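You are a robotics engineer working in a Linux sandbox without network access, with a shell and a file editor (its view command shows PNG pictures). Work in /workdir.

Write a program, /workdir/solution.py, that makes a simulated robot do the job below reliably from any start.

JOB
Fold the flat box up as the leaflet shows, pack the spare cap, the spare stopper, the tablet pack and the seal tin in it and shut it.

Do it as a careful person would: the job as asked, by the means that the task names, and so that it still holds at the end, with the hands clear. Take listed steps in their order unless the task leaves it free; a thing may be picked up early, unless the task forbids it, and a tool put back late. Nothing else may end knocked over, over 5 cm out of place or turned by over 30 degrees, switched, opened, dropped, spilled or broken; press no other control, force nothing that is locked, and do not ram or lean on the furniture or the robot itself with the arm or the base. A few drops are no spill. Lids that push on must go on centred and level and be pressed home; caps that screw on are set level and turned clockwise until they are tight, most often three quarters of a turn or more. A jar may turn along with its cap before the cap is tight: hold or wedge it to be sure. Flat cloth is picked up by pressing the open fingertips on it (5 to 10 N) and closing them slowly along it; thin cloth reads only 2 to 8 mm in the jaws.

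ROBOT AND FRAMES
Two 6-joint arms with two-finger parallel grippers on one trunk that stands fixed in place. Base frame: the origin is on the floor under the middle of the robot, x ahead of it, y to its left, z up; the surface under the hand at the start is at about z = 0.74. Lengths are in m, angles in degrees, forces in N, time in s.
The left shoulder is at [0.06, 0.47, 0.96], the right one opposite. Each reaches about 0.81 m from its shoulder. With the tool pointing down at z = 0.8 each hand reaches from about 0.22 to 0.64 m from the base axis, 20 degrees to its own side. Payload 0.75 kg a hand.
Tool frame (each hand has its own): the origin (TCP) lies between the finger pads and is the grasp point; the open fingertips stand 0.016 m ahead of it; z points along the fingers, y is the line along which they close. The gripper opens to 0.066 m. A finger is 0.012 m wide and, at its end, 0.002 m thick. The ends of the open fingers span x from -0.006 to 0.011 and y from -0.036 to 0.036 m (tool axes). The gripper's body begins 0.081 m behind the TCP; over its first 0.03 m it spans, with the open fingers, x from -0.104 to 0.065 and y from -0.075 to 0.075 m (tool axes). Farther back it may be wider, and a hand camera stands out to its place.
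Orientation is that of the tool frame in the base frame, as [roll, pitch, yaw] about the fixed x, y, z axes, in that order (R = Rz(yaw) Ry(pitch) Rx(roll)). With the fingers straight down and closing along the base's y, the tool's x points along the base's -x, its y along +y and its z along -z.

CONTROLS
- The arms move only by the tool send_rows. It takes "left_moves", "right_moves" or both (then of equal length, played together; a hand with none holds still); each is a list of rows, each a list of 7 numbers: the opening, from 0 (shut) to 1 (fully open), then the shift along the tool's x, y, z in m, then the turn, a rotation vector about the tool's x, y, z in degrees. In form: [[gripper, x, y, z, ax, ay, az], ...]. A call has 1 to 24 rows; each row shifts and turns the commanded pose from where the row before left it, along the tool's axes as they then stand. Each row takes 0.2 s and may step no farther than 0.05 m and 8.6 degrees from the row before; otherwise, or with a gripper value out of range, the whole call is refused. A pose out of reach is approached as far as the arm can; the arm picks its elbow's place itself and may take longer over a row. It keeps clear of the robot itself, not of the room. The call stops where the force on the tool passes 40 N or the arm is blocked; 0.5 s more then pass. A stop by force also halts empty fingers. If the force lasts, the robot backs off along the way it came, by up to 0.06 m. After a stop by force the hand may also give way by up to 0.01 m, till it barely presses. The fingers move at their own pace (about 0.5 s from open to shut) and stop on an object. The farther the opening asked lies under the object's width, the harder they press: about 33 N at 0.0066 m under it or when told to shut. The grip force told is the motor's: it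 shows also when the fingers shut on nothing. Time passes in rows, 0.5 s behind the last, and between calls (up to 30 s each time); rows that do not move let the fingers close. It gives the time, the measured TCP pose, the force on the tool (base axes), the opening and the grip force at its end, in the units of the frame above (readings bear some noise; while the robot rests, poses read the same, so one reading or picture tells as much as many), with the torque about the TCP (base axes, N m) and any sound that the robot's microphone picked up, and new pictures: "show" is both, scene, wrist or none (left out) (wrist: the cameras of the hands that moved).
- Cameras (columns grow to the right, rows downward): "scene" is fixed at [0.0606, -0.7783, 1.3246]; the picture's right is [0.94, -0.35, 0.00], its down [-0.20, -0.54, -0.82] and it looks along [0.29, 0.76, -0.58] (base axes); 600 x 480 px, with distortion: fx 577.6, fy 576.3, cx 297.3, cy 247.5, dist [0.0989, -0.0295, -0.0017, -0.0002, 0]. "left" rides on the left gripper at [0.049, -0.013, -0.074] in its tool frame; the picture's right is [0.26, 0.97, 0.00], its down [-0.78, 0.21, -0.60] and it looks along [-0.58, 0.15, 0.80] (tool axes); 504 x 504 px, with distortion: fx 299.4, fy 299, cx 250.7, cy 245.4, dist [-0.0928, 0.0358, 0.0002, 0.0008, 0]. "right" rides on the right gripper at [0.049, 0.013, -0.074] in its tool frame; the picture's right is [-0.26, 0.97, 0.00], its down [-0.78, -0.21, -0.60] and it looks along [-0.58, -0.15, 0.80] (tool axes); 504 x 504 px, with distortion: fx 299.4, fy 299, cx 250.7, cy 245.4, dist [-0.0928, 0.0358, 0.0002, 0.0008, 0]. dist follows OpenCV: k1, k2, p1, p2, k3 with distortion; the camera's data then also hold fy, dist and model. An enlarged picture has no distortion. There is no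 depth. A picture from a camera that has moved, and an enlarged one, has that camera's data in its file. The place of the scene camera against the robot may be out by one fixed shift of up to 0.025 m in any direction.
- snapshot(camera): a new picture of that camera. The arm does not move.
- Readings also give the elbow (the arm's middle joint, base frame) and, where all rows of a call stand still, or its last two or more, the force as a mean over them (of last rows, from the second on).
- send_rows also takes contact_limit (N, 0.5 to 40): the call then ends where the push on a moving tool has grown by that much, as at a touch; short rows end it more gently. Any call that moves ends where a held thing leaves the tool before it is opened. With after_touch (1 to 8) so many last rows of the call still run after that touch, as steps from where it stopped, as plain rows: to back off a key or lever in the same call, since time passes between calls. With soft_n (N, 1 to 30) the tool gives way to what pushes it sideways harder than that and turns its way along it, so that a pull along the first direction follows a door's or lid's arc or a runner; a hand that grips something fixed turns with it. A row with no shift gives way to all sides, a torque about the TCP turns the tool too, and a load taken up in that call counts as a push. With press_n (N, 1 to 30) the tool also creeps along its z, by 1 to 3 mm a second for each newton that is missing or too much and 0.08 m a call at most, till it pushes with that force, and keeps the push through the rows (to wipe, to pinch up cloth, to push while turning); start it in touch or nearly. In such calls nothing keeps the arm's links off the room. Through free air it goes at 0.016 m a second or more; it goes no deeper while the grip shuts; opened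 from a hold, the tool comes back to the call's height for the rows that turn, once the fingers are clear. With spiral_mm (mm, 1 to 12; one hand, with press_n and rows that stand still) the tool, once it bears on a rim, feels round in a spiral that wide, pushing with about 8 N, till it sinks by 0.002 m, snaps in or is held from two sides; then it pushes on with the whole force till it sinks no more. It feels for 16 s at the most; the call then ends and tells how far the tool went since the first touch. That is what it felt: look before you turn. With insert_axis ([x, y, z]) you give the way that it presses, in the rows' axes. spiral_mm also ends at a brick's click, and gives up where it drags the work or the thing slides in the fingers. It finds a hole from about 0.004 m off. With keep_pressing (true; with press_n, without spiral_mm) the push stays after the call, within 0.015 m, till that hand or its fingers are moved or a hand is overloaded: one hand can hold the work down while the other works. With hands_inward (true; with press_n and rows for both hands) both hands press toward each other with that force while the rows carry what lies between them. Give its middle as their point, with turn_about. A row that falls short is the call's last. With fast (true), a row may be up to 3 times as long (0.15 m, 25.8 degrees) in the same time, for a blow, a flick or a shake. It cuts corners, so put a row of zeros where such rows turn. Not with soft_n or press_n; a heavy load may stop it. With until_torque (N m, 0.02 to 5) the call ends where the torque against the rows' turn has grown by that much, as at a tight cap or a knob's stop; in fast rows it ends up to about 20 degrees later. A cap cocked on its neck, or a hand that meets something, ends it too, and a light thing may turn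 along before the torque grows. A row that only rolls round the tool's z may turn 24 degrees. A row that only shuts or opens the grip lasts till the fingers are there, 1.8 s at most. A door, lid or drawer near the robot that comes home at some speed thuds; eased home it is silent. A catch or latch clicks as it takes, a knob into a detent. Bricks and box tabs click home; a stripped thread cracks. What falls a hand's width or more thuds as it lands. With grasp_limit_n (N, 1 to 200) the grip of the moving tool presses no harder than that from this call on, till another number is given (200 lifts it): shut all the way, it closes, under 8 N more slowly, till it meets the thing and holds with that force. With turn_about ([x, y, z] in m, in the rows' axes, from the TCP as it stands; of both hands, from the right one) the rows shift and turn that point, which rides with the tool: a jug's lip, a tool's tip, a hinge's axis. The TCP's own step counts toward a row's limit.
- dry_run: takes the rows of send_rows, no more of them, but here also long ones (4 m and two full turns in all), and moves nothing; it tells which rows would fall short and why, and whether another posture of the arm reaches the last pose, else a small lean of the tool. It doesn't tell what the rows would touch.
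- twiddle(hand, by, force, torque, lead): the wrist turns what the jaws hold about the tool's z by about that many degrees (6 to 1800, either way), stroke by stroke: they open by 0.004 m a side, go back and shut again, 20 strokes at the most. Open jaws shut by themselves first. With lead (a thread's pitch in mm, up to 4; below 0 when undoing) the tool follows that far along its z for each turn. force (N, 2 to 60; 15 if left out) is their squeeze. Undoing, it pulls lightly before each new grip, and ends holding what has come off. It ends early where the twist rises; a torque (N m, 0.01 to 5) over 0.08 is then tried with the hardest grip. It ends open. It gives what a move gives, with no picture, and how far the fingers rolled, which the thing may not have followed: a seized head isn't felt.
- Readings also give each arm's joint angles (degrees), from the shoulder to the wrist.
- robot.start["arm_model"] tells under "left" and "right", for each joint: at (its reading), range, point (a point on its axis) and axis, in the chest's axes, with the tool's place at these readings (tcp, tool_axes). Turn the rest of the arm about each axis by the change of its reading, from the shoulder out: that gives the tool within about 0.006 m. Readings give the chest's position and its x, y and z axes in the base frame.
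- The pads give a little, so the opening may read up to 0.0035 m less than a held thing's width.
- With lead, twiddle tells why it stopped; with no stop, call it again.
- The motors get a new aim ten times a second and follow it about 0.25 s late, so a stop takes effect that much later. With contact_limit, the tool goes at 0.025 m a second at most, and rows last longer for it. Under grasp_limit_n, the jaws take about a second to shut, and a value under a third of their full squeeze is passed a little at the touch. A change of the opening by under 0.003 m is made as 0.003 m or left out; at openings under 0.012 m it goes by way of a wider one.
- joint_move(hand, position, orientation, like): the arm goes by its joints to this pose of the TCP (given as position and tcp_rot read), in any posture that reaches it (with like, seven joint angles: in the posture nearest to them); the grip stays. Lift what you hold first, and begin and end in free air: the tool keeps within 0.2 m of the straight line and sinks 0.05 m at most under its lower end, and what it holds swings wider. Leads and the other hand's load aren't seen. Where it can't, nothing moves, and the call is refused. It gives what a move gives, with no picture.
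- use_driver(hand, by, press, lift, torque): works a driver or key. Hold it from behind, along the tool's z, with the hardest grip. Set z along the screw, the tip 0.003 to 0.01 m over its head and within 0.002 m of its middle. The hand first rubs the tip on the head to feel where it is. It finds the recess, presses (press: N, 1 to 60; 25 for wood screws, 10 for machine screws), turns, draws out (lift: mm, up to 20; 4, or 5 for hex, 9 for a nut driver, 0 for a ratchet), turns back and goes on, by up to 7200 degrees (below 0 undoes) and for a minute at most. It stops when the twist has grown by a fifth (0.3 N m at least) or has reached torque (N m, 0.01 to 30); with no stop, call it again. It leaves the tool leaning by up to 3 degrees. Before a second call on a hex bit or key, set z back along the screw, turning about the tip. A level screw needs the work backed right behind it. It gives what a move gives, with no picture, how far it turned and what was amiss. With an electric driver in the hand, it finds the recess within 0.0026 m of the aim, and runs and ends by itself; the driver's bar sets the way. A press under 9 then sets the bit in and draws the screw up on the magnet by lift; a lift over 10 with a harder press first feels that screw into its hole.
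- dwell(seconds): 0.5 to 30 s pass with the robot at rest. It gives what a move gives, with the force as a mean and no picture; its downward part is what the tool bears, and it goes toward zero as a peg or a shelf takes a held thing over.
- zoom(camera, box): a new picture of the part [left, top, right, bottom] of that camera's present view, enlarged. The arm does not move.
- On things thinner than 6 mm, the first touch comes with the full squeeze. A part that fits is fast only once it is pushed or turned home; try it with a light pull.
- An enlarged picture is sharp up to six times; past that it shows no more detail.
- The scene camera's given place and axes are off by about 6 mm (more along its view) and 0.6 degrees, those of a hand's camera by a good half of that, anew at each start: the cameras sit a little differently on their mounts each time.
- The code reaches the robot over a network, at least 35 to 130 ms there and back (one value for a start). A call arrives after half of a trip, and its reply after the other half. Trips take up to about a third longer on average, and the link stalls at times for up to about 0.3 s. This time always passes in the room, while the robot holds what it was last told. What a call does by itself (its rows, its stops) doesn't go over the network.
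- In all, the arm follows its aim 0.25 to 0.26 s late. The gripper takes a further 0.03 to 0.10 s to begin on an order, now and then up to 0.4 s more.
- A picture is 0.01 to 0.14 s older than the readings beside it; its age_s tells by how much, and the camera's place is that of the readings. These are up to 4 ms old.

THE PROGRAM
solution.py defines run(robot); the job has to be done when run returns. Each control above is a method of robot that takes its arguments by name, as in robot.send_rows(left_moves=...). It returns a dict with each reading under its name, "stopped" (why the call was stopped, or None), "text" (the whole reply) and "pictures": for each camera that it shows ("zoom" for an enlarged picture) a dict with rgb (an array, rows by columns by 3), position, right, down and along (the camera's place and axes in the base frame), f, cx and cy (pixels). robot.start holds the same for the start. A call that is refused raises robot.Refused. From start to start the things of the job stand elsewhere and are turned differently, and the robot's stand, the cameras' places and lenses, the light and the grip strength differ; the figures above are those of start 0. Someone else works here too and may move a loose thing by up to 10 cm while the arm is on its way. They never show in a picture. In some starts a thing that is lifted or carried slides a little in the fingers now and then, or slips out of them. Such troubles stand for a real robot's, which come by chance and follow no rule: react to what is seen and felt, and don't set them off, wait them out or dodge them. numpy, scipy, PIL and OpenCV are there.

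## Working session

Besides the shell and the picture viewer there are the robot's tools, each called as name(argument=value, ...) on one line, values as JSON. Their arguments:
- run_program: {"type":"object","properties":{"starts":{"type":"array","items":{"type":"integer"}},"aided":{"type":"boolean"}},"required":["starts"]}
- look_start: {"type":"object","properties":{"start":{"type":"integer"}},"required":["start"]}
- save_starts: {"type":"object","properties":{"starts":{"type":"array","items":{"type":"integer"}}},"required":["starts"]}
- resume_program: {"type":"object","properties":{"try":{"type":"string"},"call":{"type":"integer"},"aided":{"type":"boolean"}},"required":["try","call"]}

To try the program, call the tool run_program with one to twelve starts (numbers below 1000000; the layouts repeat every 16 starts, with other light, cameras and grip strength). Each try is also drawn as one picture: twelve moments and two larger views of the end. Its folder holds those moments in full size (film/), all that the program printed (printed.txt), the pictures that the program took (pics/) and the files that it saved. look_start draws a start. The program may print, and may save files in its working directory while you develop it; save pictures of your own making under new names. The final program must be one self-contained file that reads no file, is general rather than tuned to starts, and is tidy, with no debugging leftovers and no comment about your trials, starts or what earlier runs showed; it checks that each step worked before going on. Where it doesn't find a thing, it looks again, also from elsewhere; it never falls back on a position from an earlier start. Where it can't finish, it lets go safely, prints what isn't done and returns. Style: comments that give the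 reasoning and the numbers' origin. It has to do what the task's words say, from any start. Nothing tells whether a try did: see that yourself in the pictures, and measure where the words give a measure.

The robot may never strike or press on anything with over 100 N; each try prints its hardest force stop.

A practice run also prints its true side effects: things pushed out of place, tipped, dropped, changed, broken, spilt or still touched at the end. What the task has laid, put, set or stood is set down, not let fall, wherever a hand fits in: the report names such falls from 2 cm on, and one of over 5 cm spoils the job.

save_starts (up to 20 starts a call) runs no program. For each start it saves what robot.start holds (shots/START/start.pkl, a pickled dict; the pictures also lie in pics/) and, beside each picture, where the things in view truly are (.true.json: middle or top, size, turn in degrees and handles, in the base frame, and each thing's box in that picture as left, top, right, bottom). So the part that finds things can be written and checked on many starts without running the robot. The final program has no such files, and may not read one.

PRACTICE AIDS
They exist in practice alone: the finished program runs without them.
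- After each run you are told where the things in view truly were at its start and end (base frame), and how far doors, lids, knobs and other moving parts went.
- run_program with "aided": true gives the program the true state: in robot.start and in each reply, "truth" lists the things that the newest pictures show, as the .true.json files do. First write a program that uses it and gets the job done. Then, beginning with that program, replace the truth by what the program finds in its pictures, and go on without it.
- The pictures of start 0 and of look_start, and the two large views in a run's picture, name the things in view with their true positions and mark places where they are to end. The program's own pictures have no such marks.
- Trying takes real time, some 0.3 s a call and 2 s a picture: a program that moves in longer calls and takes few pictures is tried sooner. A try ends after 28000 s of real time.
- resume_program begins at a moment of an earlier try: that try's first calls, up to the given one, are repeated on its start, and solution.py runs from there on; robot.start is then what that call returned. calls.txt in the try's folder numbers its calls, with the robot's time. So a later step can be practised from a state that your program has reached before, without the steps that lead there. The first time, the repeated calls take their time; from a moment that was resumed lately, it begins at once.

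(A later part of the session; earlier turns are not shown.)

```bash
cd /workdir && cat dev/fold.py
```

```text
# ----------------------------------------------------------------------------------------------
# Folding
# ----------------------------------------------------------------------------------------------
def other(hand):
    return HANDS[hand == "left"]


class Crease:
    """Axes at one place of a crease: `out` along the unbent panel, `up` off it, `side` along the crease."""

    def __init__(self, box, panel, along, toward):
        parent, out, distance = CREASES[panel]
        place = vec(*out) * distance + along * np.abs(out[::-1])
        self.origin = box.at(*place, CARD / 2, parent)
        self.out, self.up = box.way(*out, 0, parent), box.way(0, 0, 1, parent)
        self.axis = np.cross(self.out, self.up)
        self.side = self.axis * np.sign(self.axis @ toward)

    def at(self, out, up):
        return self.origin + out * self.out + up * self.up

    def turn(self, angle):
        return expm(rad(angle) * self.axis)

    def hand(self, lean_out, lean_side, roll=1):
        """Fingers that close across the crease; returns the axes and which finger (sign of y) is the outer one."""
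        z = -(self.up + np.tan(rad(lean_side)) * self.side)
        R = self.turn(-lean_out) @ tool(z, np.cross(z, -roll * self.side))
        return R, np.sign(R[:, 1] @ self.out)


class Folder(Mover):
    def lift_clear(self, *hands, height=90):
        goals = {}
        for h in hands:
            goal = self.arms[h].goal.but(push=(0, 0, 0), lead=1)
            goals[h] = [goal.but(shift=4 * UP), goal.but(shift=max(TABLE + height - goal.p[2], 5) * UP)]
        self.go(pace=20, **goals)

    def hover(self, **poses):
        """Through free air, by the joints, to poses that are clear of everything."""
        self.play({h: self.by_joints(self.arms[h], p) for h, p in poses.items()})
        for h in poses:
            self.arms[h].learn()

    def stand_by(self, *hands):
        self.hover(**{h: Pose(vec(330, 300 * self.arms[h].side, TABLE + 150), rot_z(rad(-30 * self.arms[h].side)) @ DOWN, SPAN) for h in hands})

    def holder(self, hand, u, v, panel="base", lean=38, g=30):
        """The pose in which a hand pins a flat panel, leaning to its own side to leave room for the other."""
        own = self.box.way(0, self.arms[hand].side)
        z = -(UP + np.tan(rad(lean)) * own)
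        return Pose(self.box.at(u, v, CARD + 6 * np.sin(rad(lean)), panel), tool(z, np.cross(z, -own)), g)

    def pin(self, hand, pose, force=24):
        self.hover(**{hand: pose.but(shift=80 * UP)})
        self.go(**{hand: pose.but(shift=15 * UP)}, free=True)
        self.go(**{hand: [pose, pose.but(push=-force * UP, lead=0)]}, pace=6)

    def crease(self, hand, panel, along):
        return Crease(self.box, panel, along, self.box.way(*self.arms[hand].side * vec(0.01, 1)))

    def pinch_up(self, hand, panel, along, width, peak=36, lean=0):
        c = self.crease(hand, panel, along)
        arm = self.arms[hand]
        R, outer = c.hand(0, lean, -1)
        foot = c.at(width - 61, 6 * np.sin(rad(lean)) + CARD / 2)

        def pose(tilt, g=SPAN, share=0.0, up=0.0, press=26, apart=SPAN, shove=0):
            turned = c.turn(tilt) @ R
            return Pose(foot + up * UP + turned[:, 1] * outer * apart * share, turned, g,
                        (0, outer * apart * (share - 0.5), TIP), -press * UP - shove * c.out, press == 0)

        def heights():
            return np.array([arm.point((0, s * outer * arm.width / 2, TIP))[2] for s in (-1, 1)])

        self.hover(**{hand: pose(2, up=80, press=0)})
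        self.go(**{hand: pose(2, up=12, press=0)}, pace=20, free=True)
        self.go(**{hand: [pose(2, press=0), pose(2)]}, pace=5)
        floor = heights()
        self.go(**{hand: pose(-7, share=1, up=4.5, press=22)}, pace=3)
        floor[1] = heights()[1]
        level = deg((floor[1] - floor[0]) / SPAN)
        for _ in range(4):
            self.go(**{hand: pose(level, share=0.2)}, pace=2)
            off = heights() - floor
            if off[0] < 0.25 and off[1] < 0.6:
                break
            level -= deg((off[1] - off[0] - 0.2) / SPAN)
        self.go(**{hand: pose(level, 53, 0.1, apart=61)}, pace=50, grasp_limit_n=14)
        self.note(("squeezed", round(level, 1), _, self.reading[hand + "_finger_force"]))
        inside = arm.width - width
        foot = foot + c.out * ((arm.point((0, -outer * arm.width / 2, TIP)) - foot) @ c.out)

        def bent(a, under, **more):
            reach = vec(inside + width * np.cos(rad(a)), width * np.sin(rad(a)))
            apart = np.hypot(*reach)
            return pose(level + deg(np.arctan2(reach[1], reach[0])), min(apart - under, SPAN), apart=apart, **more)

        self.go(**{hand: [bent(3, 10, shove=3.5), bent(7, 10, shove=7)]}, pace=50)
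        self.go(**{hand: [bent(a, 13, shove=7) for a in np.arange(8, peak + 1, 1.75)]}, pace=50, rest=5, grasp_limit_n=21)
        self.note(("peak", self.reading[hand + "_finger_force"]))
        self.go(**{hand: [bent(peak - 8, 8, press=22), bent(peak - 20, 0, press=14), bent(peak - 24, -7, press=8)]}, pace=4)
        clear = bent(peak - 24, -9, press=0)
        self.go(**{hand: [clear.but(shift=4 * UP), clear.but(shift=70 * UP + 5 * c.out)]}, pace=15)

    def push_over(self, hand, panel, along, width, top, lean_out=8, lean_side=20, roll=1, g=SPAN):
        c = self.crease(hand, panel, along)
        R, outer = c.hand(lean_out, lean_side, roll)
        rest = 6 * np.sin(rad(lean_side))
        held = self.arms[other(hand)].goal
        first = self.box.angles[panel]
        tip = lambda out, up, push=(0, 0, 0): Pose(c.at(out, up + rest), R, g, (0, outer * g / 2, TIP), push)
        edge = width * np.cos(rad(first))
        self.hover(**{hand: tip(edge + 9, 80)})
        self.go(**{hand: tip(edge + 9, 4)}, pace=15, free=True)

        def arc(a):
            push = c.turn(a) @ (5 * c.up - np.interp(a, (30, 65), (6, 0)) * c.out)
            under = np.interp(a, (30, 90), (max(width * np.sin(rad(first)) - 4, 6), 11))
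            a = rad(a)
            if a < np.pi / 2:
                return tip(width * np.cos(a) + 1.5, width * np.sin(a) - under, push)
            return tip((width - under) * np.cos(a) + 1.5 * np.sin(a), (width - under) * np.sin(a) - 1.5 * np.cos(a), push)

        def play(poses, pace):
            self.go(**{hand: poses, other(hand): [held.but(push=held.push - 0.7 * p.push * vec(1, 1, 0)) for p in poses]}, pace=pace)

        play([arc(first).but(push=(0, 0, 0)), arc(first).but(push=-7 * c.out)], 5)
        self.note("edge")
        play([arc(a) for a in np.linspace(first, 60, 4)], 4)
        self.note("60")
        play([arc(a) for a in np.linspace(60, top, 8)], 5)
        self.note("top")
        self.robot.dwell(seconds=4)
        self.note("held")
        play([arc(a).but(push=(0, 0, 0)) for a in np.linspace(top, 0.59 * top - 12, 5)], 8)
        self.lift_clear(hand)
        self.box = self.box.bent({panel: 0.59 * top})

    def drag(self, centre, yaw):
        """Both hands press on the blank, far apart, and slide it."""
        spots = {"left": (0, -8), "right": (0, -185)}
        goal = Box(centre, yaw, self.box.angles)
        start = self.box
        poses = {h: self.holder(h, *spots[h], lean=20) for h in HANDS}
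        self.go(**{h: p.but(shift=40 * UP) for h, p in poses.items()}, free=True)
        self.go(**{h: [p, p.but(push=-11 * UP, lead=0)] for h, p in poses.items()}, pace=8)
        for _ in range(2):
            self.box = goal
            ends = {h: self.holder(h, *spots[h], lean=20) for h in HANDS}
            self.go(**{h: p.but(push=-11 * UP + 3.5 * unit(p.p - poses[h].p), lead=0) for h, p in ends.items()}, pace=8)
            self.note("dragged")
            break
        self.go(**{h: p.but(push=-8 * UP, lead=0) for h, p in ends.items()}, pace=8)
        self.lift_clear(*HANDS)

    def grasp_axes(self, hand, p, across=None):
        """The most upright hand that reaches p, leaning toward its shoulder if it has to."""
        arm = self.arms[hand]
        back = unit((arm.shoulder - p) * vec(1, 1, 0))
        for lean in range(0, 50, 5):
            y = np.cross(UP, back) if across is None else across
            R = tool(-(UP + np.tan(rad(lean)) * (back - y * (y @ back))), y)
            R = min((R, R * vec(-1, -1, 1)), key=lambda R: abs(arm.solve(Pose(p, R, 0))[5]))
            if all(within(q) and q[2] > rad(35) for q in (arm.solve(Pose(p + up * UP, R, 0)) for up in (0, 70))):
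                return R
        raise Trouble("out of reach")

    def shift_item(self, hand, source, target, width, across=None):
        R = self.grasp_axes(hand, source, across)
        pose = Pose(source, R, SPAN)
        self.go(**{hand: pose.but(shift=70 * UP)}, free=True)
        self.go(**{hand: pose}, pace=12)
        self.grip(hand, 0, 10)
        self.note("gripped")
        there = Pose(target, R, 0)
        self.go(**{hand: [pose.but(shift=40 * UP, g=0), there.but(shift=40 * UP), there]}, pace=15)
        self.go(**{hand: there.but(g=SPAN)}, pace=50)
        self.lift_clear(hand)

    def fold_ear(self, hand, ear, top=145, lean=15, radius=36):
        """The shut fingers sweep round the ear's crease like a peg."""
        c = self.crease(hand, ear, ear[1] * 126)
        own = self.box.way(-0.3, self.arms[hand].side)
        z = -(UP + np.tan(rad(lean)) * unit(own))
        R = tool(z, np.cross(z, self.box.way(0, self.arms[hand].side)))

        def peg(a, off=9.5, push=0):
            T = c.turn(a)
            return Pose(c.origin + T @ (radius * c.out - off * c.up), R, 0, (0, 0, TIP - 12), T @ c.up * push)

        first = self.box.angles[ear]
        self.hover(**{hand: peg(first, 20).but(shift=55 * UP)})
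        self.go(**{hand: peg(first, 20)}, pace=15, free=True)
        self.go(**{hand: [peg(a, push=1.5) for a in np.linspace(first, top, 11)]}, pace=7)
        self.note("top")
        self.robot.dwell(seconds=4)
        self.note("held")
        self.go(**{hand: [peg(a) for a in np.linspace(top, 0.59 * top - 15, 5)]}, pace=10)
        self.lift_clear(hand)
        self.box = self.box.bent({ear: 0.59 * top})

    def on_inner(self, angles, g=0, lean=45, force=0, radius=33, off=1.5, finger=-1):
        """The left hand's inner fingertip on the inner wall's outer face, for these angles of the three creases."""
        box = self.box.bent(zip(("front", "top", "inner"), angles))
        R = tool(-(UP + np.tan(rad(lean)) * box.way(0, 1)), box.way(0, 1))
        return Pose(box.at(38, 124 + radius, CARD / 2 - off, "inner"), R, g, (0, finger * g / 2 - 1, TIP), force * box.way(0, 0, 1, "inner"))

    def against(self, hand, poses, pace, share=0.7, **options):
        """Moves one hand while the other, which pins the box, leans against its push."""
        held = self.arms[other(hand)].goal
        down = held.push * UP
        self.go(**{hand: poses, other(hand): [held.but(push=down - share * p.push * vec(1, 1, 0)) for p in poses]}, pace=pace, **options)

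    def clamp_side(self):
        """The right hand clamps the near side upright, its inner fingertip pinning the base."""
        c = self.crease("right", ("side", NEAR), -12)
        R, outer = c.hand(-3, 20)
        tip = lambda g, up, press=0: Pose(c.at(-4.5, up + 3.5), R, g, (0, -outer * g / 2, TIP), -press * UP, press == 0)
        self.hover(right=tip(44, 90).but(shift=-8 * c.out))
        self.go(right=[tip(44, 45).but(shift=-8 * c.out), tip(44, 8).but(shift=-2 * c.out)], pace=15, free=True)
        self.go(right=[tip(44, 0), tip(44, 0, 20)], pace=6)
        self.note("pressed")
        self.go(right=[tip(g, 0, 20) for g in (36, 28, 20, 12, 4, 0)], pace=8, grasp_limit_n=20)
        self.note("clamped")

    def roll_front(self):
        outer = lambda angles, lean, force=0, **more: self.on_inner(angles, 36, lean, force, finger=1, **more)
        start = outer((0, 0, 0), 48, radius=50)
        self.hover(left=start.but(shift=80 * UP))
        self.go(left=start.but(shift=12 * UP), free=True)
        self.go(left=[start.but(shift=UP), outer((0, 0, 0), 48, 0, radius=34).but(shift=UP)], pace=5)
        self.note("under")
        for steps in ((((3, 14, 8), 48, 2), ((12, 20, 12), 48, 3), ((25, 22, 13), 45, 3)),
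                      (((40, 22, 13), 40, 3), ((55, 22, 13), 35, 3)),
                      (((70, 22, 13), 30, 3), ((88, 24, 14), 30, 4)),
                      (((89, 40, 17), 30, 6), ((89, 55, 18), 30, 6)),
                      (((89, 75, 20), 30, 6),)):
            self.against("left", [outer(*s) for s in steps], 6, 0.5)
            self.note(steps[-1])
        self.robot.dwell(seconds=2)
        self.against("left", [outer(a, 30) for a in ((85, 60, 15), (65, 48, 10), (45, 38, 6))], 10)
        self.note("back")
        self.go(left=self.arms["left"].goal.but(shift=self.box.way(0, 15, 30)))
        self.look(False)
        first = [self.box.angles[k] for k in ("front", "top", "inner")]
        self.go(left=[self.on_inner(first, 36, 25, off=15).but(shift=20 * UP), self.on_inner(first, 36, 25, off=10)], pace=15)
        for steps in (((first, 36, 25, 0), ((70, 55, 13), 40, 20, 3), ((88, 65, 17), 45, 15, 5)),
                      (((89, 75, 20), 45, 10, 6),),
                      (((89, 92, 28), 44, 6, 7),),
                      ):
            self.against("left", [self.on_inner(*s) for s in steps], 5, 0.5, grasp_limit_n=12)
            self.note(steps[-1])
        self.mark("hooked")
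        self.tuck()

    def tuck(self):
        def step(angles, g, out, down, lean=0):
            p = self.on_inner(angles, g, lean)
            self.against("left", [p.but(push=self.box.way(0, out, -down), lead=0)], 4, 0.6, grasp_limit_n=12)
            self.note((angles, g, out, down))
        step((89, 92, 45), 37, 4, 8)
        step((90, 92, 60), 30, 4, 8)
        pinch = Pose(self.box.at(38, 70.5, 17), self.arms["left"].goal.R, 0, push=-4 * UP, lead=0)
        self.against("left", [pinch.but(g=22), pinch], 50, grasp_limit_n=20)
        self.note("pinched")
        held = self.arms["right"].goal
        self.go(right=[held.but(g=44, push=(0, 0, 0))], pace=10)
        self.go(right=[held.but(g=44, push=(0, 0, 0), shift=self.box.way(10, 0, 60))], pace=15)
        self.note("unclamped")
        z = -self.box.way(-0.62, -0.3, 1)
        R = tool(z, np.cross(z, self.box.way(0, 1)))
        R = min((R, R * vec(-1, -1, 1)), key=lambda R: abs(self.arms["right"].solve(Pose(self.box.at(-60, 69, 49), R, 0))[5]))
        press = Pose(self.box.at(-60, 69, 49), R, 0)
        self.hover(right=press.but(shift=self.box.way(-60, -60, 60)))
        self.go(right=press.but(shift=20 * UP), pace=20, free=True)
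        self.go(right=press, pace=6)
        self.note("on top")
        for f in (8, 16, 24):
            self.go(right=press.but(push=-f * UP, lead=0), pace=6)
            self.note(f)
        self.close_up()
        self.go(left=pinch.but(g=30, push=(0, 0, 0)), pace=50)
        self.note("opened")
        self.go(right=press.but(shift=30 * UP), pace=10)
        self.note("released")
        self.close_up()
        self.lift_clear("left", "right")
        self.box = self.box.bent({"front": 90, "top": 90, "inner": 90})

    def lift_lid(self, top=40):
        """The right hand takes the flap and lifts the lid until a finger fits under it."""
        def grip(a, g, up=0):
            box = self.box.bent({"back": 0.8 * a, "lid": 0.25 * a})
            R = tool(box.way(0, 1, -0.15, "flap"), box.way(0, 0, 1, "flap"))
            return Pose(box.at(0, -276 - up, CARD / 2, "flap"), R, g)
        self.hover(right=grip(0, 30, 70))
        self.go(right=grip(0, 30), pace=15, free=True)
        self.grip("right", 0, 15)
        self.note("gripped")
        self.go(right=[grip(a, 0) for a in np.linspace(0, top, 7)], pace=10)
        self.note("lifted")
        self.robot.dwell(seconds=3)
        low = 0.4 * top
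        self.go(right=[grip(a, 0) for a in np.linspace(top, low, 4)], pace=10)
        self.go(right=[grip(low, 30), grip(low, 30, 45)], pace=15)
        self.note("let go")

    def on_lid(self, back, lid, lean=40, under=14, off=0, u=0, g=SPAN):
        """The right hand's outer finger on the lid's outer face, near its end."""
        box = self.box.bent({"back": back, "lid": lid})
        R = tool(-box.way(0, -np.tan(rad(lean)), 1), box.way(0, 1))
        corner, along, out = box.at(u, -254.9, -off, "lid"), box.way(0, 1, 0, "lid"), box.way(0, 0, -1, "lid")
        slope = R[:, 2] @ out
        way = R[:, 2] if slope > 0 else along
        return Pose(corner + under * way, R, g, (0, -g / 2, TIP))

    def raise_back(self):
        back, lid = self.box.angles["back"], self.box.angles["lid"]
        start = self.on_lid(back, lid, off=8, under=10)
        self.hover(right=start.but(shift=self.box.way(0, -45, 70)))
        self.go(right=[start.but(shift=self.box.way(0, -20, 10)), start], pace=15, free=True)
        self.note("under")
        for a0, a1 in ((back, 45), (45, 70), (70, 92)):
            self.go(right=[self.on_lid(a, 12) for a in np.linspace(a0, a1, 5)], pace=12)
            self.note(a1)
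        self.robot.dwell(seconds=4)
        self.note("held", True)
        self.go(right=[self.on_lid(a, 4) for a in np.linspace(90, 45, 7)], pace=20)
        self.go(right=self.arms["right"].goal.but(shift=self.box.way(0, -50, 30)))

    def pack(self, hand, source, width, across, spot, closing):
        arm = self.arms[hand]
        target = self.box.at(*spot, CARD + source[2] - TABLE + 1)
        R1 = self.grasp_axes(hand, target, closing)
        turns = [R1 if across is None else rot_z(np.arctan2(np.cross(R1[:, 1], s * across)[2], R1[:, 1] @ across * s)) @ R1 for s in (1, -1)]
        if across is None:
            turns = [rot_z(rad(a)) @ R1 for a in range(-180, 180, 15)]
        ok = [R for R in turns if all(within(arm.solve(Pose(source + up * UP, R, 0))) for up in (0, 190))]
        R0 = min(ok, key=lambda R: np.abs(arm.solve(Pose(source, R, 0)) - arm.solve(Pose(target, R1, 0)))[3:].sum())
        pose = Pose(source, R0, SPAN)
        self.hover(**{hand: pose.but(shift=90 * UP)})
        self.go(**{hand: pose.but(shift=40 * UP)}, free=True)
        self.go(**{hand: pose}, pace=12)
        self.grip(hand, 0, 10)
        self.note("gripped")
        high = 190 if hand == "right" else 80
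        there = Pose(target, R1, 0)
        self.go(**{hand: pose.but(shift=high * UP, g=0)}, pace=25)
        way = [self.box.way(0, -130, high), self.box.way(0, -60, 150), 60 * UP] if hand == "right" else [70 * UP]
        self.hover(**{hand: there.but(shift=way[0])})
        self.go(**{hand: [there.but(shift=w) for w in way]}, pace=25, free=True)
        self.go(**{hand: there}, pace=10)
        self.note("set")
        self.grip(hand, width + 8)
        self.go(**{hand: [there.but(g=width + 8, shift=w) for w in way[::-1]]}, pace=25)

    def hold_front(self):
        R = tool(-self.box.way(-1, 0, 1), self.box.way(0, 1))
        pose = Pose(self.box.at(-43, 70.8, 33), R, 30)
        self.hover(left=pose.but(shift=80 * UP))
        self.go(left=pose, pace=12, free=True)
        self.grip("left", 0, 25)
        self.go(left=pose.but(g=0, push=-8 * UP, lead=0), pace=5)
        self.note("holding")

    def over_lid(self, back, lid, reach=None, push=0):
        """The open right hand's front fingertip on the lid, `reach` from its crease; or the other one behind the back wall too."""
        box = self.box.bent({"back": back, "lid": lid})
        on = lambda s: box.local(box.at(0, -117 - s, 0, "lid"))
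        lean = np.interp(back + lid, (60, 152), (50, 34))
        if reach is None:
            rear = vec(0, -77, 37)
            tip = min(map(on, np.arange(55, 72, 0.25)), key=lambda p: abs(np.linalg.norm(p - rear) - SPAN - 2))
            lean = deg(np.arctan2(*(tip - rear)[:0:-1]))
        else:
            face = vec(0, -np.sin(rad(lean - 22.6)), np.cos(rad(lean - 22.6)))
            tip = on(reach) if 90 - back - lid < lean - 22.6 else on(137.9) - (137.9 - reach) * face
        R = tool(-box.way(0, -np.tan(rad(lean)), 1), box.way(0, 1))
        if FAKE: self.box = box
        return Pose(box.at(*tip), R, SPAN, (0, SPAN / 2 + 2, TIP), box.way(0, push))

    def on_flap(self, lid, flap, push=0, off=0, radius=20):
        box = self.box.bent({"back": 90, "lid": lid, "flap": flap})
        R = tool(-box.way(0, np.tan(rad(55)), 1), box.way(0, -1))
        return Pose(box.at(0, -254.9 - radius, -off, "flap"), R, 0, push=push * box.way(0, 0, 1, "flap") * vec(1, 1, 0))

    def shut(self):
        back, lid, flap = (self.box.angles[k] for k in ("back", "lid", "flap"))
        start = self.over_lid(back, lid, 122)
        self.hover(right=start.but(shift=self.box.way(0, -70, 40)))
        self.go(right=start.but(shift=self.box.way(0, -15)), pace=15, free=True)
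        self.go(right=[self.over_lid(a, 10, 122) for a in np.linspace(back, 90, 7)], pace=15)
        self.note("up")
        self.go(right=[self.over_lid(91, a, 122) for a in np.linspace(10, 36, 3)], pace=12)
        self.note("36")
        held = self.arms["left"].goal.but(push=(0, 0, 0), lead=1)
        self.go(left=held, pace=50)
        self.grip("left", 18)
        self.go(left=[held.but(g=18, shift=self.box.way(*w)) for w in ((0, 2, 21), (0, 60, 26), (0, 130, 60))], pace=15)
        self.note("left off")
        self.look(False)
        for steps in (((42, 122), (48, 100)), ((54, 80), (58, 68))):
            self.go(right=[self.over_lid(90, *s) for s in steps], pace=6)
            self.note(steps[-1])
        self.hover(left=self.on_flap(62, flap, off=45))
        self.look(False)
        self.steer(right=self.over_lid(90, 64))
        self.note("64")
        self.mark("ajar")
        self.shut3(flap)

    def shut3(self, flap):
        self.look(False)
        lid = self.box.angles["lid"]
        self.go(left=self.on_flap(lid, flap, off=6), pace=10, free=True)
        self.note("near")
        for lid, bend, push in ((lid, flap + 15, 4), (lid, 92, 6), (lid + 2, 106, 6), (70, 108, 6), (75, 106, 6), (79, 103, 6)):
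            self.steer(2, left=self.on_flap(lid, bend, push), right=self.over_lid(90, lid, push=0.5 * push))
            self.note((lid, bend, self.arms["left"].trim.round(), self.arms["right"].trim.round()))
        self.go(left=self.on_flap(79, 90, off=15), right=self.over_lid(90, 80), pace=6)
        self.note("in")
        self.close_up((0, 40, 40), 70)
        press = Pose(self.box.at(0, 45, 46), self.arms["left"].goal.R, 0)
        self.go(left=[press.but(shift=self.box.way(0, 35, 50)), press.but(shift=40 * UP)], pace=12)
        for up, f in ((22, 0), (12, 4), (0, 5), (0, 10)):
            self.go(left=press.but(shift=up * UP, push=-f * UP), pace=4)
            self.note((up, f))
        self.lift_clear("right", height=140)
        self.note("right off")
        self.go(left=press.but(shift=30 * UP), pace=6)
        self.note("eased")
        self.robot.dwell(seconds=20)
        self.note("later")
```

```bash
cd /workdir && cat dev/dbg.py dev/check.py dev/exphead.py dev/exp.py dev/b.sh dev/fake.py dev/l.sh dev/flat.py dev/errfit3.py
```

```text
# ---- development only
import pickle
_LOG = []
def log(*a):
    if not _LOG: _LOG.append(open('log.txt', 'w'))
    print(*a, file=_LOG[0], flush=True)
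np.set_printoptions(precision=1, suppress=True, linewidth=170)
def truth(r): return {t['name'].replace('flat box ', ''): t for t in r.get('truth', [])}
def angles(r):
    T = truth(r)
    return ' '.join(f"{''.join(w[0] for w in n.split())}={t['now']:.0f}" for n, t in sorted(T.items()) if 'now' in t and abs(t['now']) >= .5) + (f"  box {T['flat box']['centre']} {T['flat box']['yaw']} tilt {T['flat box']['tilt']}" if 'flat box' in T else '')
MAXSTOPS = 0
class Quit(BaseException): pass
class Spy:
    def __init__(s, robot): s._r = robot; s.start = robot.start; s.Refused = robot.Refused; s.n = 0; s.rec = []; s.keep('start', {}, robot.start)
    def keep(s, name, kw, r):
        d = {k: v for k, v in r.items() if k not in ('pictures', 'text')}; d['call'] = name; d['n'] = s.n; d['kw'] = kw
        d['pics'] = {c: {k: v for k, v in p.items() if k != 'rgb'} for c, p in r.get('pictures', {}).items()}; s.rec.append(d)
    def __getattr__(s, name):
        def f(**kw):
            r = getattr(s._r, name)(**kw); s.n += 1; s.keep(name, kw, r)
            if r.get('stopped'):
                log('   STOP', s.n, r['stopped'][:110]); s.stops = s.__dict__.get('stops', 0) + 1
                if s.stops > MAXSTOPS: raise Quit()
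            for k in r:
                if 'sound' in k or 'heard' in k: log('   SOUND', s.n, k, r[k])
            return r
        return f
    def save(s): pickle.dump(s.rec, open('rec.pkl', 'wb'))

# ---- development only: clearances
from scipy.spatial import cKDTree
def _blk(a,b,step=7):
    # a,b: (x0,x1,y0,y1,z) sections
    n=int(abs(b[4]-a[4])/step)+2; out=[]
    for t in np.linspace(0,1,n):
        s=np.array(a)*(1-t)+np.array(b)*t
        X,Y=np.meshgrid(np.linspace(s[0],s[1],int((s[1]-s[0])/step)+2),np.linspace(s[2],s[3],int((s[3]-s[2])/step)+2))
        m=np.ones(X.shape,bool)
        if 0<t<1: m[1:-1,1:-1]=False
        out.append(np.c_[X[m],Y[m],np.full(m.sum(),s[4])])
    return np.vstack(out)
_FING=np.vstack([_blk((-6,6,0,2,16),(-28,29,5,26,-45),5),_blk((-20,20,6,29,-45),(-20,20,8,29,-80))])
_PARTS={'rail':_blk((-19,19,-77,77,-78),(-19,19,-77,77,-101)),'cam':_blk((20,66,-25,25,-77),(20,66,-25,25,-100)),
 'd405':np.vstack([_blk((-106,-100,-21,21,-100),(-116,-62,-21,21,-123)),_blk((-116,-38,-21,21,-123),(-80,-38,-21,21,-145))]),
 'motor':_blk((-38,28,-28,28,-101),(-38,28,-28,28,-140)),'wrist':_blk((-32,32,-32,32,-140),(-32,32,-32,32,-230),12)}
def cloud(arm,q,g):
    p,R=arm.true(q); f=_FING+[0,g/2,0]
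    parts={'finger':np.vstack([f,f*[1,-1,1]]),**_PARTS}
    P=[p+v@R.T for v in parts.values()]; N=[k for k,v in parts.items() for _ in range(len(v))]
    depth=np.concatenate([16-v[:,2] for v in parts.values()])
    pl=chain(q)[2]+arm.shoulder; d=unit(pl[4]-pl[2]); e1=unit(np.cross(d,UP)); e2=np.cross(d,e1)
    fore=np.array([pl[2]+d*s+30*(np.cos(a)*e1+np.sin(a)*e2) for s in range(0,301,20) for a in np.arange(0,6.28,.785)])
    return np.vstack(P+[fore]),np.array(N+['fore']*len(fore)),np.r_[depth,[300]*len(fore)]
_RECT={'base':(-91.5,91.5,-74,74),'front':(-92,92,74,117),'top':(-88,88,117,124),'inner':(-86,86,124,167),'back':(-91,91,-117,-74),'lid':(-87,87,-255,-117),'flap':(-78,78,-289,-255)}
for _s in(NEAR,FAR):
    for _k,_r in{'side':(91.5,133,-71,71),'front ear':(93.6,129,71,126),'back ear':(93.6,129,-121,-71),'wing':(87,121,-242,-140)}.items():
        _RECT[_k,_s]=(*sorted((_s*_r[0],_s*_r[1])),*_r[2:])
def clearances(m,state,box=None):
    out={}; C={h:cloud(m.arms[h],*state[h]) for h in HANDS}
    d,i=cKDTree(C['left'][0]).query(C['right'][0],distance_upper_bound=60); k=d.argmin()
    if d[k]<60: out['hands']=(d[k],C['left'][1][i[k]]+'-'+C['right'][1][k])
    for h in HANDS:
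        P,N,D=C[h]; far=D>45
        k=np.where(far,P[:,2],1e9).argmin(); out[h[0]+' table']=(P[k,2]-740,N[k])
        d=np.hypot(np.maximum(P[:,0]-185,0),np.maximum(P[:,2]-835,0)); k=d.argmin(); out[h[0]+' platform']=(d[k],N[k])
        if box is not None:
            for name,(a,b,c,e) in _RECT.items():
                R,t=box.frame(name)
                if abs(R[2,2])>.99 and (t+R@[(a+b)/2,(c+e)/2,0])[2]<745: continue
                Q=(P-t)@R; d=np.linalg.norm(np.maximum(np.maximum([a,c,0]-Q,Q-[b,e,3]),0),axis=1); d[D<40]=99; k=d.argmin()
                out[h[0]+' '+str(name)]=(d[k],N[k])
    return out
def check_paths(m,paths,limit=12):
    n=max(len(p) for p in paths.values()); worst={}; reach={}
    for i in sorted({*range(0,n,3),n-1}):
        st={h:(a.aim,a.goal.g) for h,a in m.arms.items()}
        for h,p in paths.items():
            q,pose=p[max(min((i+1)*len(p)//n,len(p))-1,0)]; st[h]=(q,pose.g)
            if deg(q[2])<30: reach[h+' elbow']=min(reach.get(h+' elbow',99),round(deg(q[2])))
            if abs(deg(q[4]))<15: reach[h+' wrist']=min(reach.get(h+' wrist',99),round(abs(deg(q[4]))))
        for k,v in clearances(m,st,getattr(m,'box',None)).items():
            if v[0]<worst.get(k,(limit*(1.7 if k=='hands' else 1),))[0]: worst[k]=v
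    return ' '.join([f'{k}:{v[0]:.0f}({v[1]})' for k,v in worst.items()]+[f'{k}:{v}' for k,v in reach.items()])
CAL={4:{'left':np.r_[rad([0.93,0.64,0.45,-3.39,-0.79,0.79]),1.15,4.14,-.38,rad([-.77,-.47]),[0]*6],'right':np.r_[rad([-0.61,-0.75,-0.37,1.54,0.23,2.65]),.56,1.3,-.22,rad([-.07,1.08]),[0]*6]}}
def run(robot):
    robot=Spy(robot)
    try: main(robot)
    except Quit: pass
    except Exception:
        import traceback; log(traceback.format_exc()[-900:])
    finally: robot.save()
TN={'front wall':'front','wall top':'top','inner wall':'inner','back wall':'back','lid':'lid','lid flap':'flap'}
for _s,_n in((FAR,'left'),(NEAR,'right')):
    TN.update({_n+' side':('side',_s),_n+' front ear':('front ear',_s),_n+' back ear':('back ear',_s),_n+' lid wing':('wing',_s)})
def true_box(r,old=None):
    T=truth(r); b=T.get('flat box')
    ang=dict(old.angles) if old else {}
    ang.update({TN[n]:t['now'] for n,t in T.items() if n in TN})
    return Box(vec(*b['centre'])*1000,b['yaw']%360-180,ang) if b else old.bent(ang)
FAKE=False
class Dev(Folder):
    def __init__(s,robot):
        super().__init__(robot); s.shown={}
        for h in HANDS:
            s.arms[h].errors=CAL[4][h]; s.arms[h].goal=Pose(*s.arms[h].true(),66,at=(0,0,0))
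        s.box=true_box(robot.start) if not FAKE else FAKE
    def play(s,paths,rest=0,**kw):
        if FAKE:
            t=check_paths(s,paths)
            if t: log('   CLEAR',sys._getframe(2).f_code.co_name,sys._getframe(2).f_lineno,t)
            for h,p in paths.items(): s.arms[h].aim=s.arms[h].q=p[-1][0]; s.arms[h].goal=p[-1][1]
            return True
        return super().play(paths,rest,**kw)
    def grip(s,h,g,limit=None):
        if FAKE: s.arms[h].goal=s.arms[h].goal.but(g=g); return g
        return super().grip(h,g,limit)
    def look(s,pic=True):
        if FAKE: return
        if pic: s.robot.snapshot(camera='scene')
        s.box=true_box(s.robot.rec[-1],s.box)
    def note(s,t,pic=False):
        if FAKE: return log(t)
        if pic: s.robot.snapshot(camera='scene')
        r=s.robot.rec[-1]; b=true_box(r,s.box); a=b.angles
        ch=' '.join(f"{k if isinstance(k,str) else k[0].replace(' ear','E')+'NxF'[k[1]+1]}={v:.{int(v<40)}f}" for k,v in a.items() if abs(v-s.shown.get(k,0))>=1.5)
        s.shown.update({k:v for k,v in a.items() if abs(v-s.shown.get(k,0))>=1.5})
        f=lambda v:','.join(f'{x:.0f}' for x in v); W=s.box.frame()[0].T
        log(s.robot.n,t,'|',ch,'| box',f(b.centre[:2]),f'{b.yaw:.0f}','t',truth(r).get('flat box',{}).get('tilt'),'|',' '.join(f"{h[0]} {f(s.box.local(k.point()))} e {f(W@(k.point()-k.goal.p))} F {f(W@k.force)} w{k.width:.0f}" for h,k in s.arms.items()))
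    def close_up(s,at=(0,66,15),half=50):
        if FAKE: return
        c=s.__dict__.setdefault('scam',None) or {k:v for k,v in s.robot.snapshot(camera='scene')['pictures']['scene'].items() if k!='rgb'}; s.scam=c
        X=(s.box.at(*at)/1000-c['position'])@np.array([c['right'],c['down'],c['along']]).T
        u,v=c['cx']+c['f']*X[0]/X[2],c['cy']+c['f']*X[1]/X[2]
        s.robot.zoom(camera='scene',box=[int(u-half),int(v-half*.8),int(u+half),int(v+half*.8)])
    def mark(s,name):
        if FAKE: return
        st={k:v for k,v in vars(s).items() if k not in('robot','reading')}
        st['arms']={h:{**vars(a),'goal':vars(a.goal)} for h,a in s.arms.items()}; st['box']=vars(s.box)
        pickle.dump((s.robot.n,st),open(f'mark_{name}.pkl','wb')); log('MARK',name,s.robot.n)
    def restore(s):
        import base64
        s.robot.n,st=pickle.loads(base64.b64decode(STATE))
        for h,a in st.pop('arms').items():
            vars(s.arms[h]).update(a); s.arms[h].goal=Pose(**a['goal'])
        b=st.pop('box'); vars(s).update(st); s.box=Box(b['centre'],b['yaw'],b['angles'])
import sys
STATE=None
def main(robot):
    m=Dev(robot)
    if not FAKE: m.restore()
    else: m.box=m.box.bent({**{(k,s):88 for k in('side','front ear','back ear') for s in(NEAR,FAR)},'front':90,'top':90,'inner':90,('wing',NEAR):95,('wing',FAR):95,'flap':61,'back':44}); m.stand_by('left','right')
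    m.look(); m.note('start')
    m.hold_front(); m.shut(); m.stand_by('left','right'); m.note('end',True)
#!/bin/bash
# b.sh [markfile]: build the experiment, and run it on the fake robot with -f
cd /workdir/dev
cat core.py box.py fold.py dbg.py check.py exphead.py > ../solution.py
[ -n "$1" ] && echo "STATE='$(base64 -w0 $1)'" >> ../solution.py
cat exp.py >> ../solution.py
import sys,pickle,importlib.util,os
os.chdir('/tmp'); sys.path.insert(0,'/workdir')
import solution as S
class R:
    n=0
    start=pickle.load(open('/workdir/shots/4/start.pkl','rb')); Refused=Exception
    def dwell(s,**k): return s.start
    snapshot=zoom=dwell
x,y,yaw=map(float,sys.argv[1:4]) if len(sys.argv)>3 else (441,5,7)
S.FAKE=S.Box((x,y),yaw); S.log=lambda t,*a:print(t,*a) if a or 'File' in str(t) else 0
S.run(R())
#!/bin/bash
# l.sh [l|r]: last logs, optionally only one hand
d=$(ls -d /workdir/runs/* | tail -1); p=${d%_start*}
for r in ${p}_*; do echo "== $r"; case "$1" in r) sed 's/| l [-0-9][^r]*r /| r /' $r/log.txt;; l) sed 's/ r [-0-9,]* e .*$//' $r/log.txt;; *) cat $r/log.txt;; esac | sed 's/np.float64//g'; done
from lib0 import *
import glob
from scipy.ndimage import map_coordinates
HALF=[(0,165.2),(33,165.2),(34,168.4),(65,168.4),(66,165.2),(85,165.2),(87.7,117.5),(92,117.5),None,(93.6,120),(93.6,126.5),(121,126.5),(131,107),(131,71.5),(133,71.5),(133,-71.5),(131.3,-71.5),(131.3,-101.5),(121.3,-121),(95,-121),None,(99,-128.5),(106,-136),(112.5,-146),(121.2,-161.5),(121.2,-234.8),(88,-248),(87.5,-255.5),(82,-255.5),(70,-289),(0,-289)]
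def samples(step=4):
    P=[];N=[];I=[]
    for sg in(1,-1):
        for i,(a,b) in enumerate(zip(HALF,HALF[1:])):
            if a is None or b is None: continue
            a=np.array(a,float);b=np.array(b,float);L=np.linalg.norm(b-a)
            if L<8: continue
            d=(b-a)/L
            for t in np.arange(3,L-2.9,step): P.append((a+d*t)*[sg,1]);N.append(np.array([-d[1],d[0]])*[sg,1]);I.append(i)
    P=np.array(P);N=np.array(N)
    return np.c_[P,np.full(len(P),3)]/1000,np.c_[N,np.zeros(len(P))],np.array(I)
SP,SN,SI=samples()
def moved(c,x):
    R=Rot.from_rotvec(x[3:]).as_matrix(); d=dict(c); d['position']=np.array(c['position'])+x[:3]
    for k in('right','down','along'): d[k]=R@np.array(c[k])
    return d
def cardness(im):
    from scipy.ndimage import gaussian_filter1d
    a=np.log((im[...,0]+1)/(im[...,2]+1)); h=gaussian_filter1d(np.histogram(a[im.mean(2)>55],np.arange(-.6,.8,.01))[0].astype(float),2)
    return (a-(-.595+.01*(h[:55]+h[83:138]).argmax()))/.83
def fitcam(c,rgb,F,ranges=(80,60,45,45,30,20,12,8,5,4,4)):
    im=cv2.GaussianBlur(rgb.astype('f4'),(0,0),.8); G=im[...,0]-.5*im[...,2]; hue=cardness(im)
    P=F.c+SP@F.R.T;N=SN@F.R.T; x=np.zeros(6); H,W=G.shape
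    for rg in ranges:
        cc=moved(c,x); u=project(cc,P); X=(P-cc['position'])@np.array([cc['right'],cc['down'],cc['along']]).T
        t=project(cc,P+.001*np.cross(N,[0,0,1]))-u; n=np.c_[t[:,1],-t[:,0]]; n/=np.linalg.norm(n,axis=1)[:,None]
        n*=np.sign(((project(cc,P+.001*N)-u)*n).sum(1))[:,None]
        ok=(X[:,2]>.02)&(np.hypot(X[:,0],X[:,1])<1.3*X[:,2])&(u[:,0]>8)&(u[:,0]<W-8)&(u[:,1]>8)&(u[:,1]<H-8)
        s=np.arange(-rg,rg+.01,.5); 
        def prof(A,o): 
            Q=u[:,None]+n[:,None]*(s+o)[None,:,None]; return map_coordinates(A,[Q[...,1],Q[...,0]],order=1,mode='nearest')
        w=np.clip(c['f']*.003/np.maximum(X[:,2],.02),2,12)
        g=prof(G,-.7)-prof(G,.7)
        Q=u[:,None]+n[:,None]*(s[None,:]+w[:,None]+2)[...,None]; ho=map_coordinates(hue,[Q[...,1],Q[...,0]],order=1,mode='nearest')
        g=g*((prof(hue,-3)>.75)&(ho<.22))
        k=(g*(1-.3*np.abs(s)/rg)).argmax(1); i=np.arange(len(k)); ok&=(g[i,k]>6)&(k>0)&(k<len(s)-1); k=np.clip(k,1,len(s)-2)
        a,b_,c_=g[i,k-1],g[i,k],g[i,k+1]; r=s[k]+.25*np.clip((a-c_)/(a-2*b_+c_-1e-6),-1,1)
        if ok.sum()<20: return None
        J=np.stack([((project(moved(c,x+e*1e-5),P)-u)*n).sum(1)/1e-5 for e in np.eye(6)],1)[ok]; r=r[ok]
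        pr=1/np.array([.01]*3+[.06]*3)**2; dx=np.zeros(6)
        for it in range(8):
            e=r-J@dx; sc=max(rg/8,.5); w=1/(1+(e/sc)**2)/sc**2
            A=J.T@(J*w[:,None])+np.diag(pr); dx=np.linalg.solve(A,J.T@(w*r)-pr*x)
        x=x+dx
    return dict(x=x,cam=moved(c,x),A=A,n=int(ok.sum()),res=np.median(np.abs(e)),e=e,idx=np.where(ok)[0],nn=n[ok],depth=X[ok,2],inl=(np.abs(e)<1.5).mean())
def load(run):
    rec=pickle.load(open(f'../runs/{run}/rec.pkl','rb')); files={}
    for f in sorted(glob.glob(f'../runs/{run}/pics/*.png')): files.setdefault(f.split('_')[-1][:-4],[]).append(f)
    for r in rec:
        for c in r['pics']: r['pics'][c]['file']=files[c].pop(0)
    return rec
def rgb(c): return cv2.imread(c['file'])[...,::-1]
if __name__=='__main__':
    poses=pickle.load(open('poses.pkl','rb')); out=[]
    for run,st in(('006_start4',4),('006_start10',10)):
        c,U,V=poses[st];F=Frame(c,np.degrees(np.arctan2(U[1],U[0])))
        for i,r in enumerate(load(run)):
            if i==0: continue
            for h,c in r['pics'].items():
                f=fitcam(c,rgb(c),F)
                if f: 
                    f.update(h=h,r=r,run=run,c=c,F=F); out.append(f)
                    R=rpy(r[h+'_tcp_rot']); tp=np.array(r[h+'_position'])+R[:,2]*.016; dR=Rot.from_rotvec(f['x'][3:]).as_matrix()
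                    d=f['cam']['position']+dR@(tp-c['position'])-tp
                    if len(out)%1000==0 or f['inl']<.85: print(run[-2:],h[0],f['n'],round(f['res'],2),round(f['inl'],2),'tip',(d*1000).round(1),'rot',np.degrees(f['x'][3:]).round(1),'tool',np.degrees(R.T@f['x'][3:]).round(1))
    pickle.dump(out,open('cal.pkl','wb'))
from errfit2 import *
for run in ('006_start4','006_start10'):
    for h in HANDS:
        S=[f for f in D if f['run']==run and f['h']==h]; Rt,pt=prep(S)
        def err(x,f):
            p,R=fk(h,f['q']+x[:6]); B=Rot.from_rotvec([x[15],x[16],0]).as_matrix(); p=B@(p-SH[h])+SH[h]+x[12:15];R=B@R
            cp=p+R@(pt+x[6:9]);cR=R@Rot.from_rotvec(x[9:12]).as_matrix()@Rt
            c=f['cam'];return np.r_[cp-c['position'],Rot.from_matrix(cR@np.array([c['right'],c['down'],c['along']])).as_rotvec()]
        pri=np.r_[[.05]*6,[.004]*3,[.007]*3,[.01]*3,.02,.02]
        x=least_squares(lambda x:np.r_[np.concatenate([f['L']@err(x,f) for f in S]),x/pri],np.zeros(17),loss='soft_l1').x
        E=np.array([err(x,f) for f in S])
        print(run,h,'off',np.degrees(x[:6]),'cam',x[6:9]*1000,np.degrees(x[9:12]),'base',x[12:15]*1000,np.degrees(x[15:]),'\n    med',np.median(np.abs(E),0)*([1000]*3+[57.3]*3))
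        y=-np.concatenate([f['L']@err(x,f) for f in S]);TT=[terms(f,h,f['q']+x[:6],f['cam']['position']) for f in S]
        C={k:np.concatenate([f['L']@T[k] for f,T in zip(S,TT)]) for k in TT[0]}
        sel=[k for k in C if k[:3] in('off','cam','bas')];n0=len(sel)
        def cost(sel):
            A=np.array([C[k] for k in sel]).T;w=np.linalg.solve(A.T@A+1000*np.eye(len(sel)),A.T@y);return ((y-A@w)**2).sum(),w
        s=f'    {cost(sel)[0]:.0f}'
        for it in range(6):
            k=min((k for k in C if k not in sel),key=lambda k:cost(sel+[k])[0]);sel.append(k);s+=f' +{k} {cost(sel)[0]:.0f}'
        print(s,np.degrees(cost(sel)[1][n0:]))
        ims=np.array([rgb(f['c']).mean(2) for f in S]); cv2.imwrite(f'/tmp/f_{run}_{h}.png',np.percentile(ims,90,axis=0).astype('u1'))
        f=S[0];c=f['c'];R=rpy(f['r'][h+'_tcp_rot']);p=np.array(f['r'][h+'_position'])
        print('    tips',project(c,[p+R@[a,b,.016] for a in(.005,-.006) for b in(-.033,.033)]).ravel())
```

View /tmp/m.png

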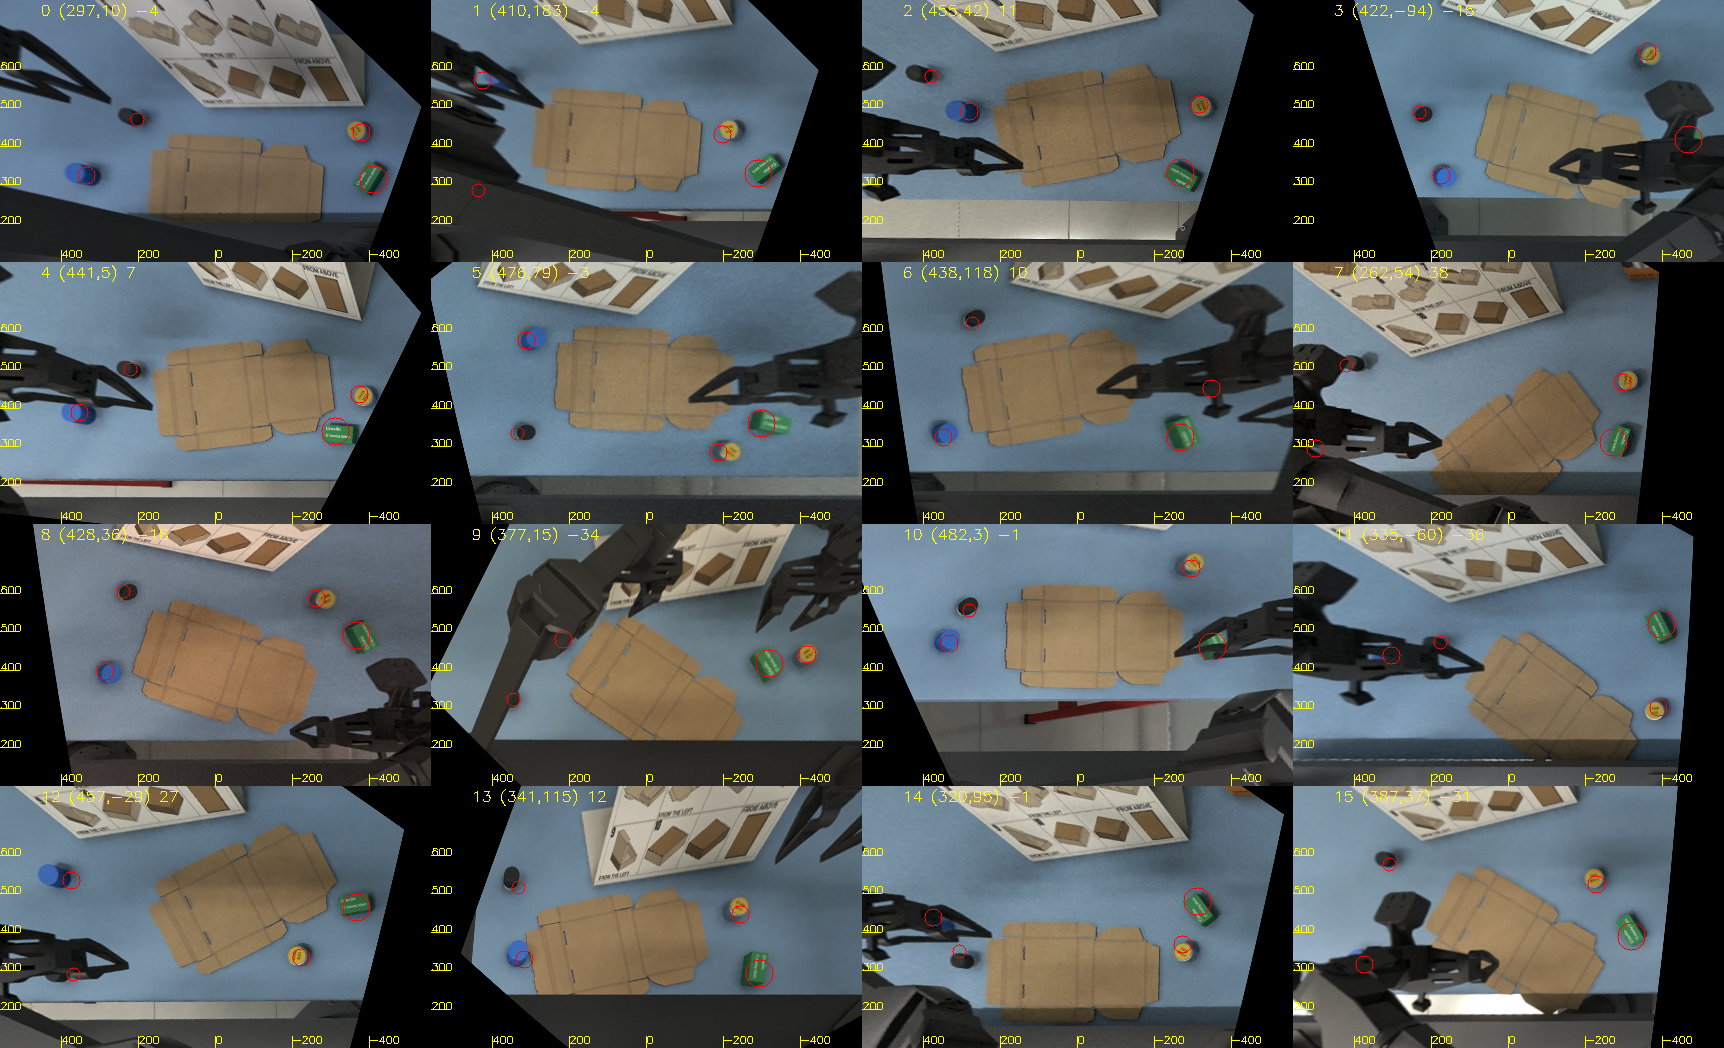

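View /workdir/start0/pics/000_scene.png

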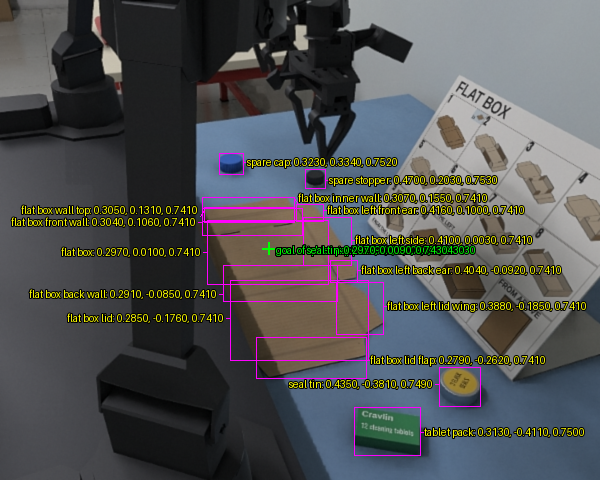

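```bash
cd /workdir && cat dev/mont.py && ls shots/0 shots/0/pics && ls runs/022_start4 | head -20 && python3 dev/mont.py /tmp/m.png 8 230 $(for i in 0 1 2 3 4 5 6 7 8 9 10 11 12 13 14 15; do ls shots/$i/pics/*left.png shots/$i/pics/*right.png; done)
```

```text
import sys,cv2,numpy as np
# usage: mont.py out cols height files...
out,cols,h=sys.argv[1],int(sys.argv[2]),int(sys.argv[3])
ims=[]
for f in sys.argv[4:]:
    im=cv2.imread(f); im=cv2.resize(im,(int(im.shape[1]*h/im.shape[0]),h),interpolation=cv2.INTER_AREA if h<im.shape[0] else cv2.INTER_CUBIC)
    cv2.putText(im,f.split('/')[-1][:-4],(3,14),0,.5,(0,255,255),1); ims.append(im)
rows=[np.hstack(ims[i:i+cols]) for i in range(0,len(ims),cols)]
W=max(r.shape[1] for r in rows)
cv2.imwrite(out,np.vstack([np.pad(r,((0,0),(0,W-r.shape[1]),(0,0))) for r in rows]))
shots/0:
pics
start.pkl

shots/0/pics:
000_left.json
000_left.png
000_left.true.json
000_right.json
000_right.png
000_right.true.json
000_scene.json
000_scene.png
000_scene.true.json
calls.txt
film
film.png
log.txt
mark_placed.pkl
mark_sides.pkl
pics
printed.txt
rec.pkl
solution.py
```

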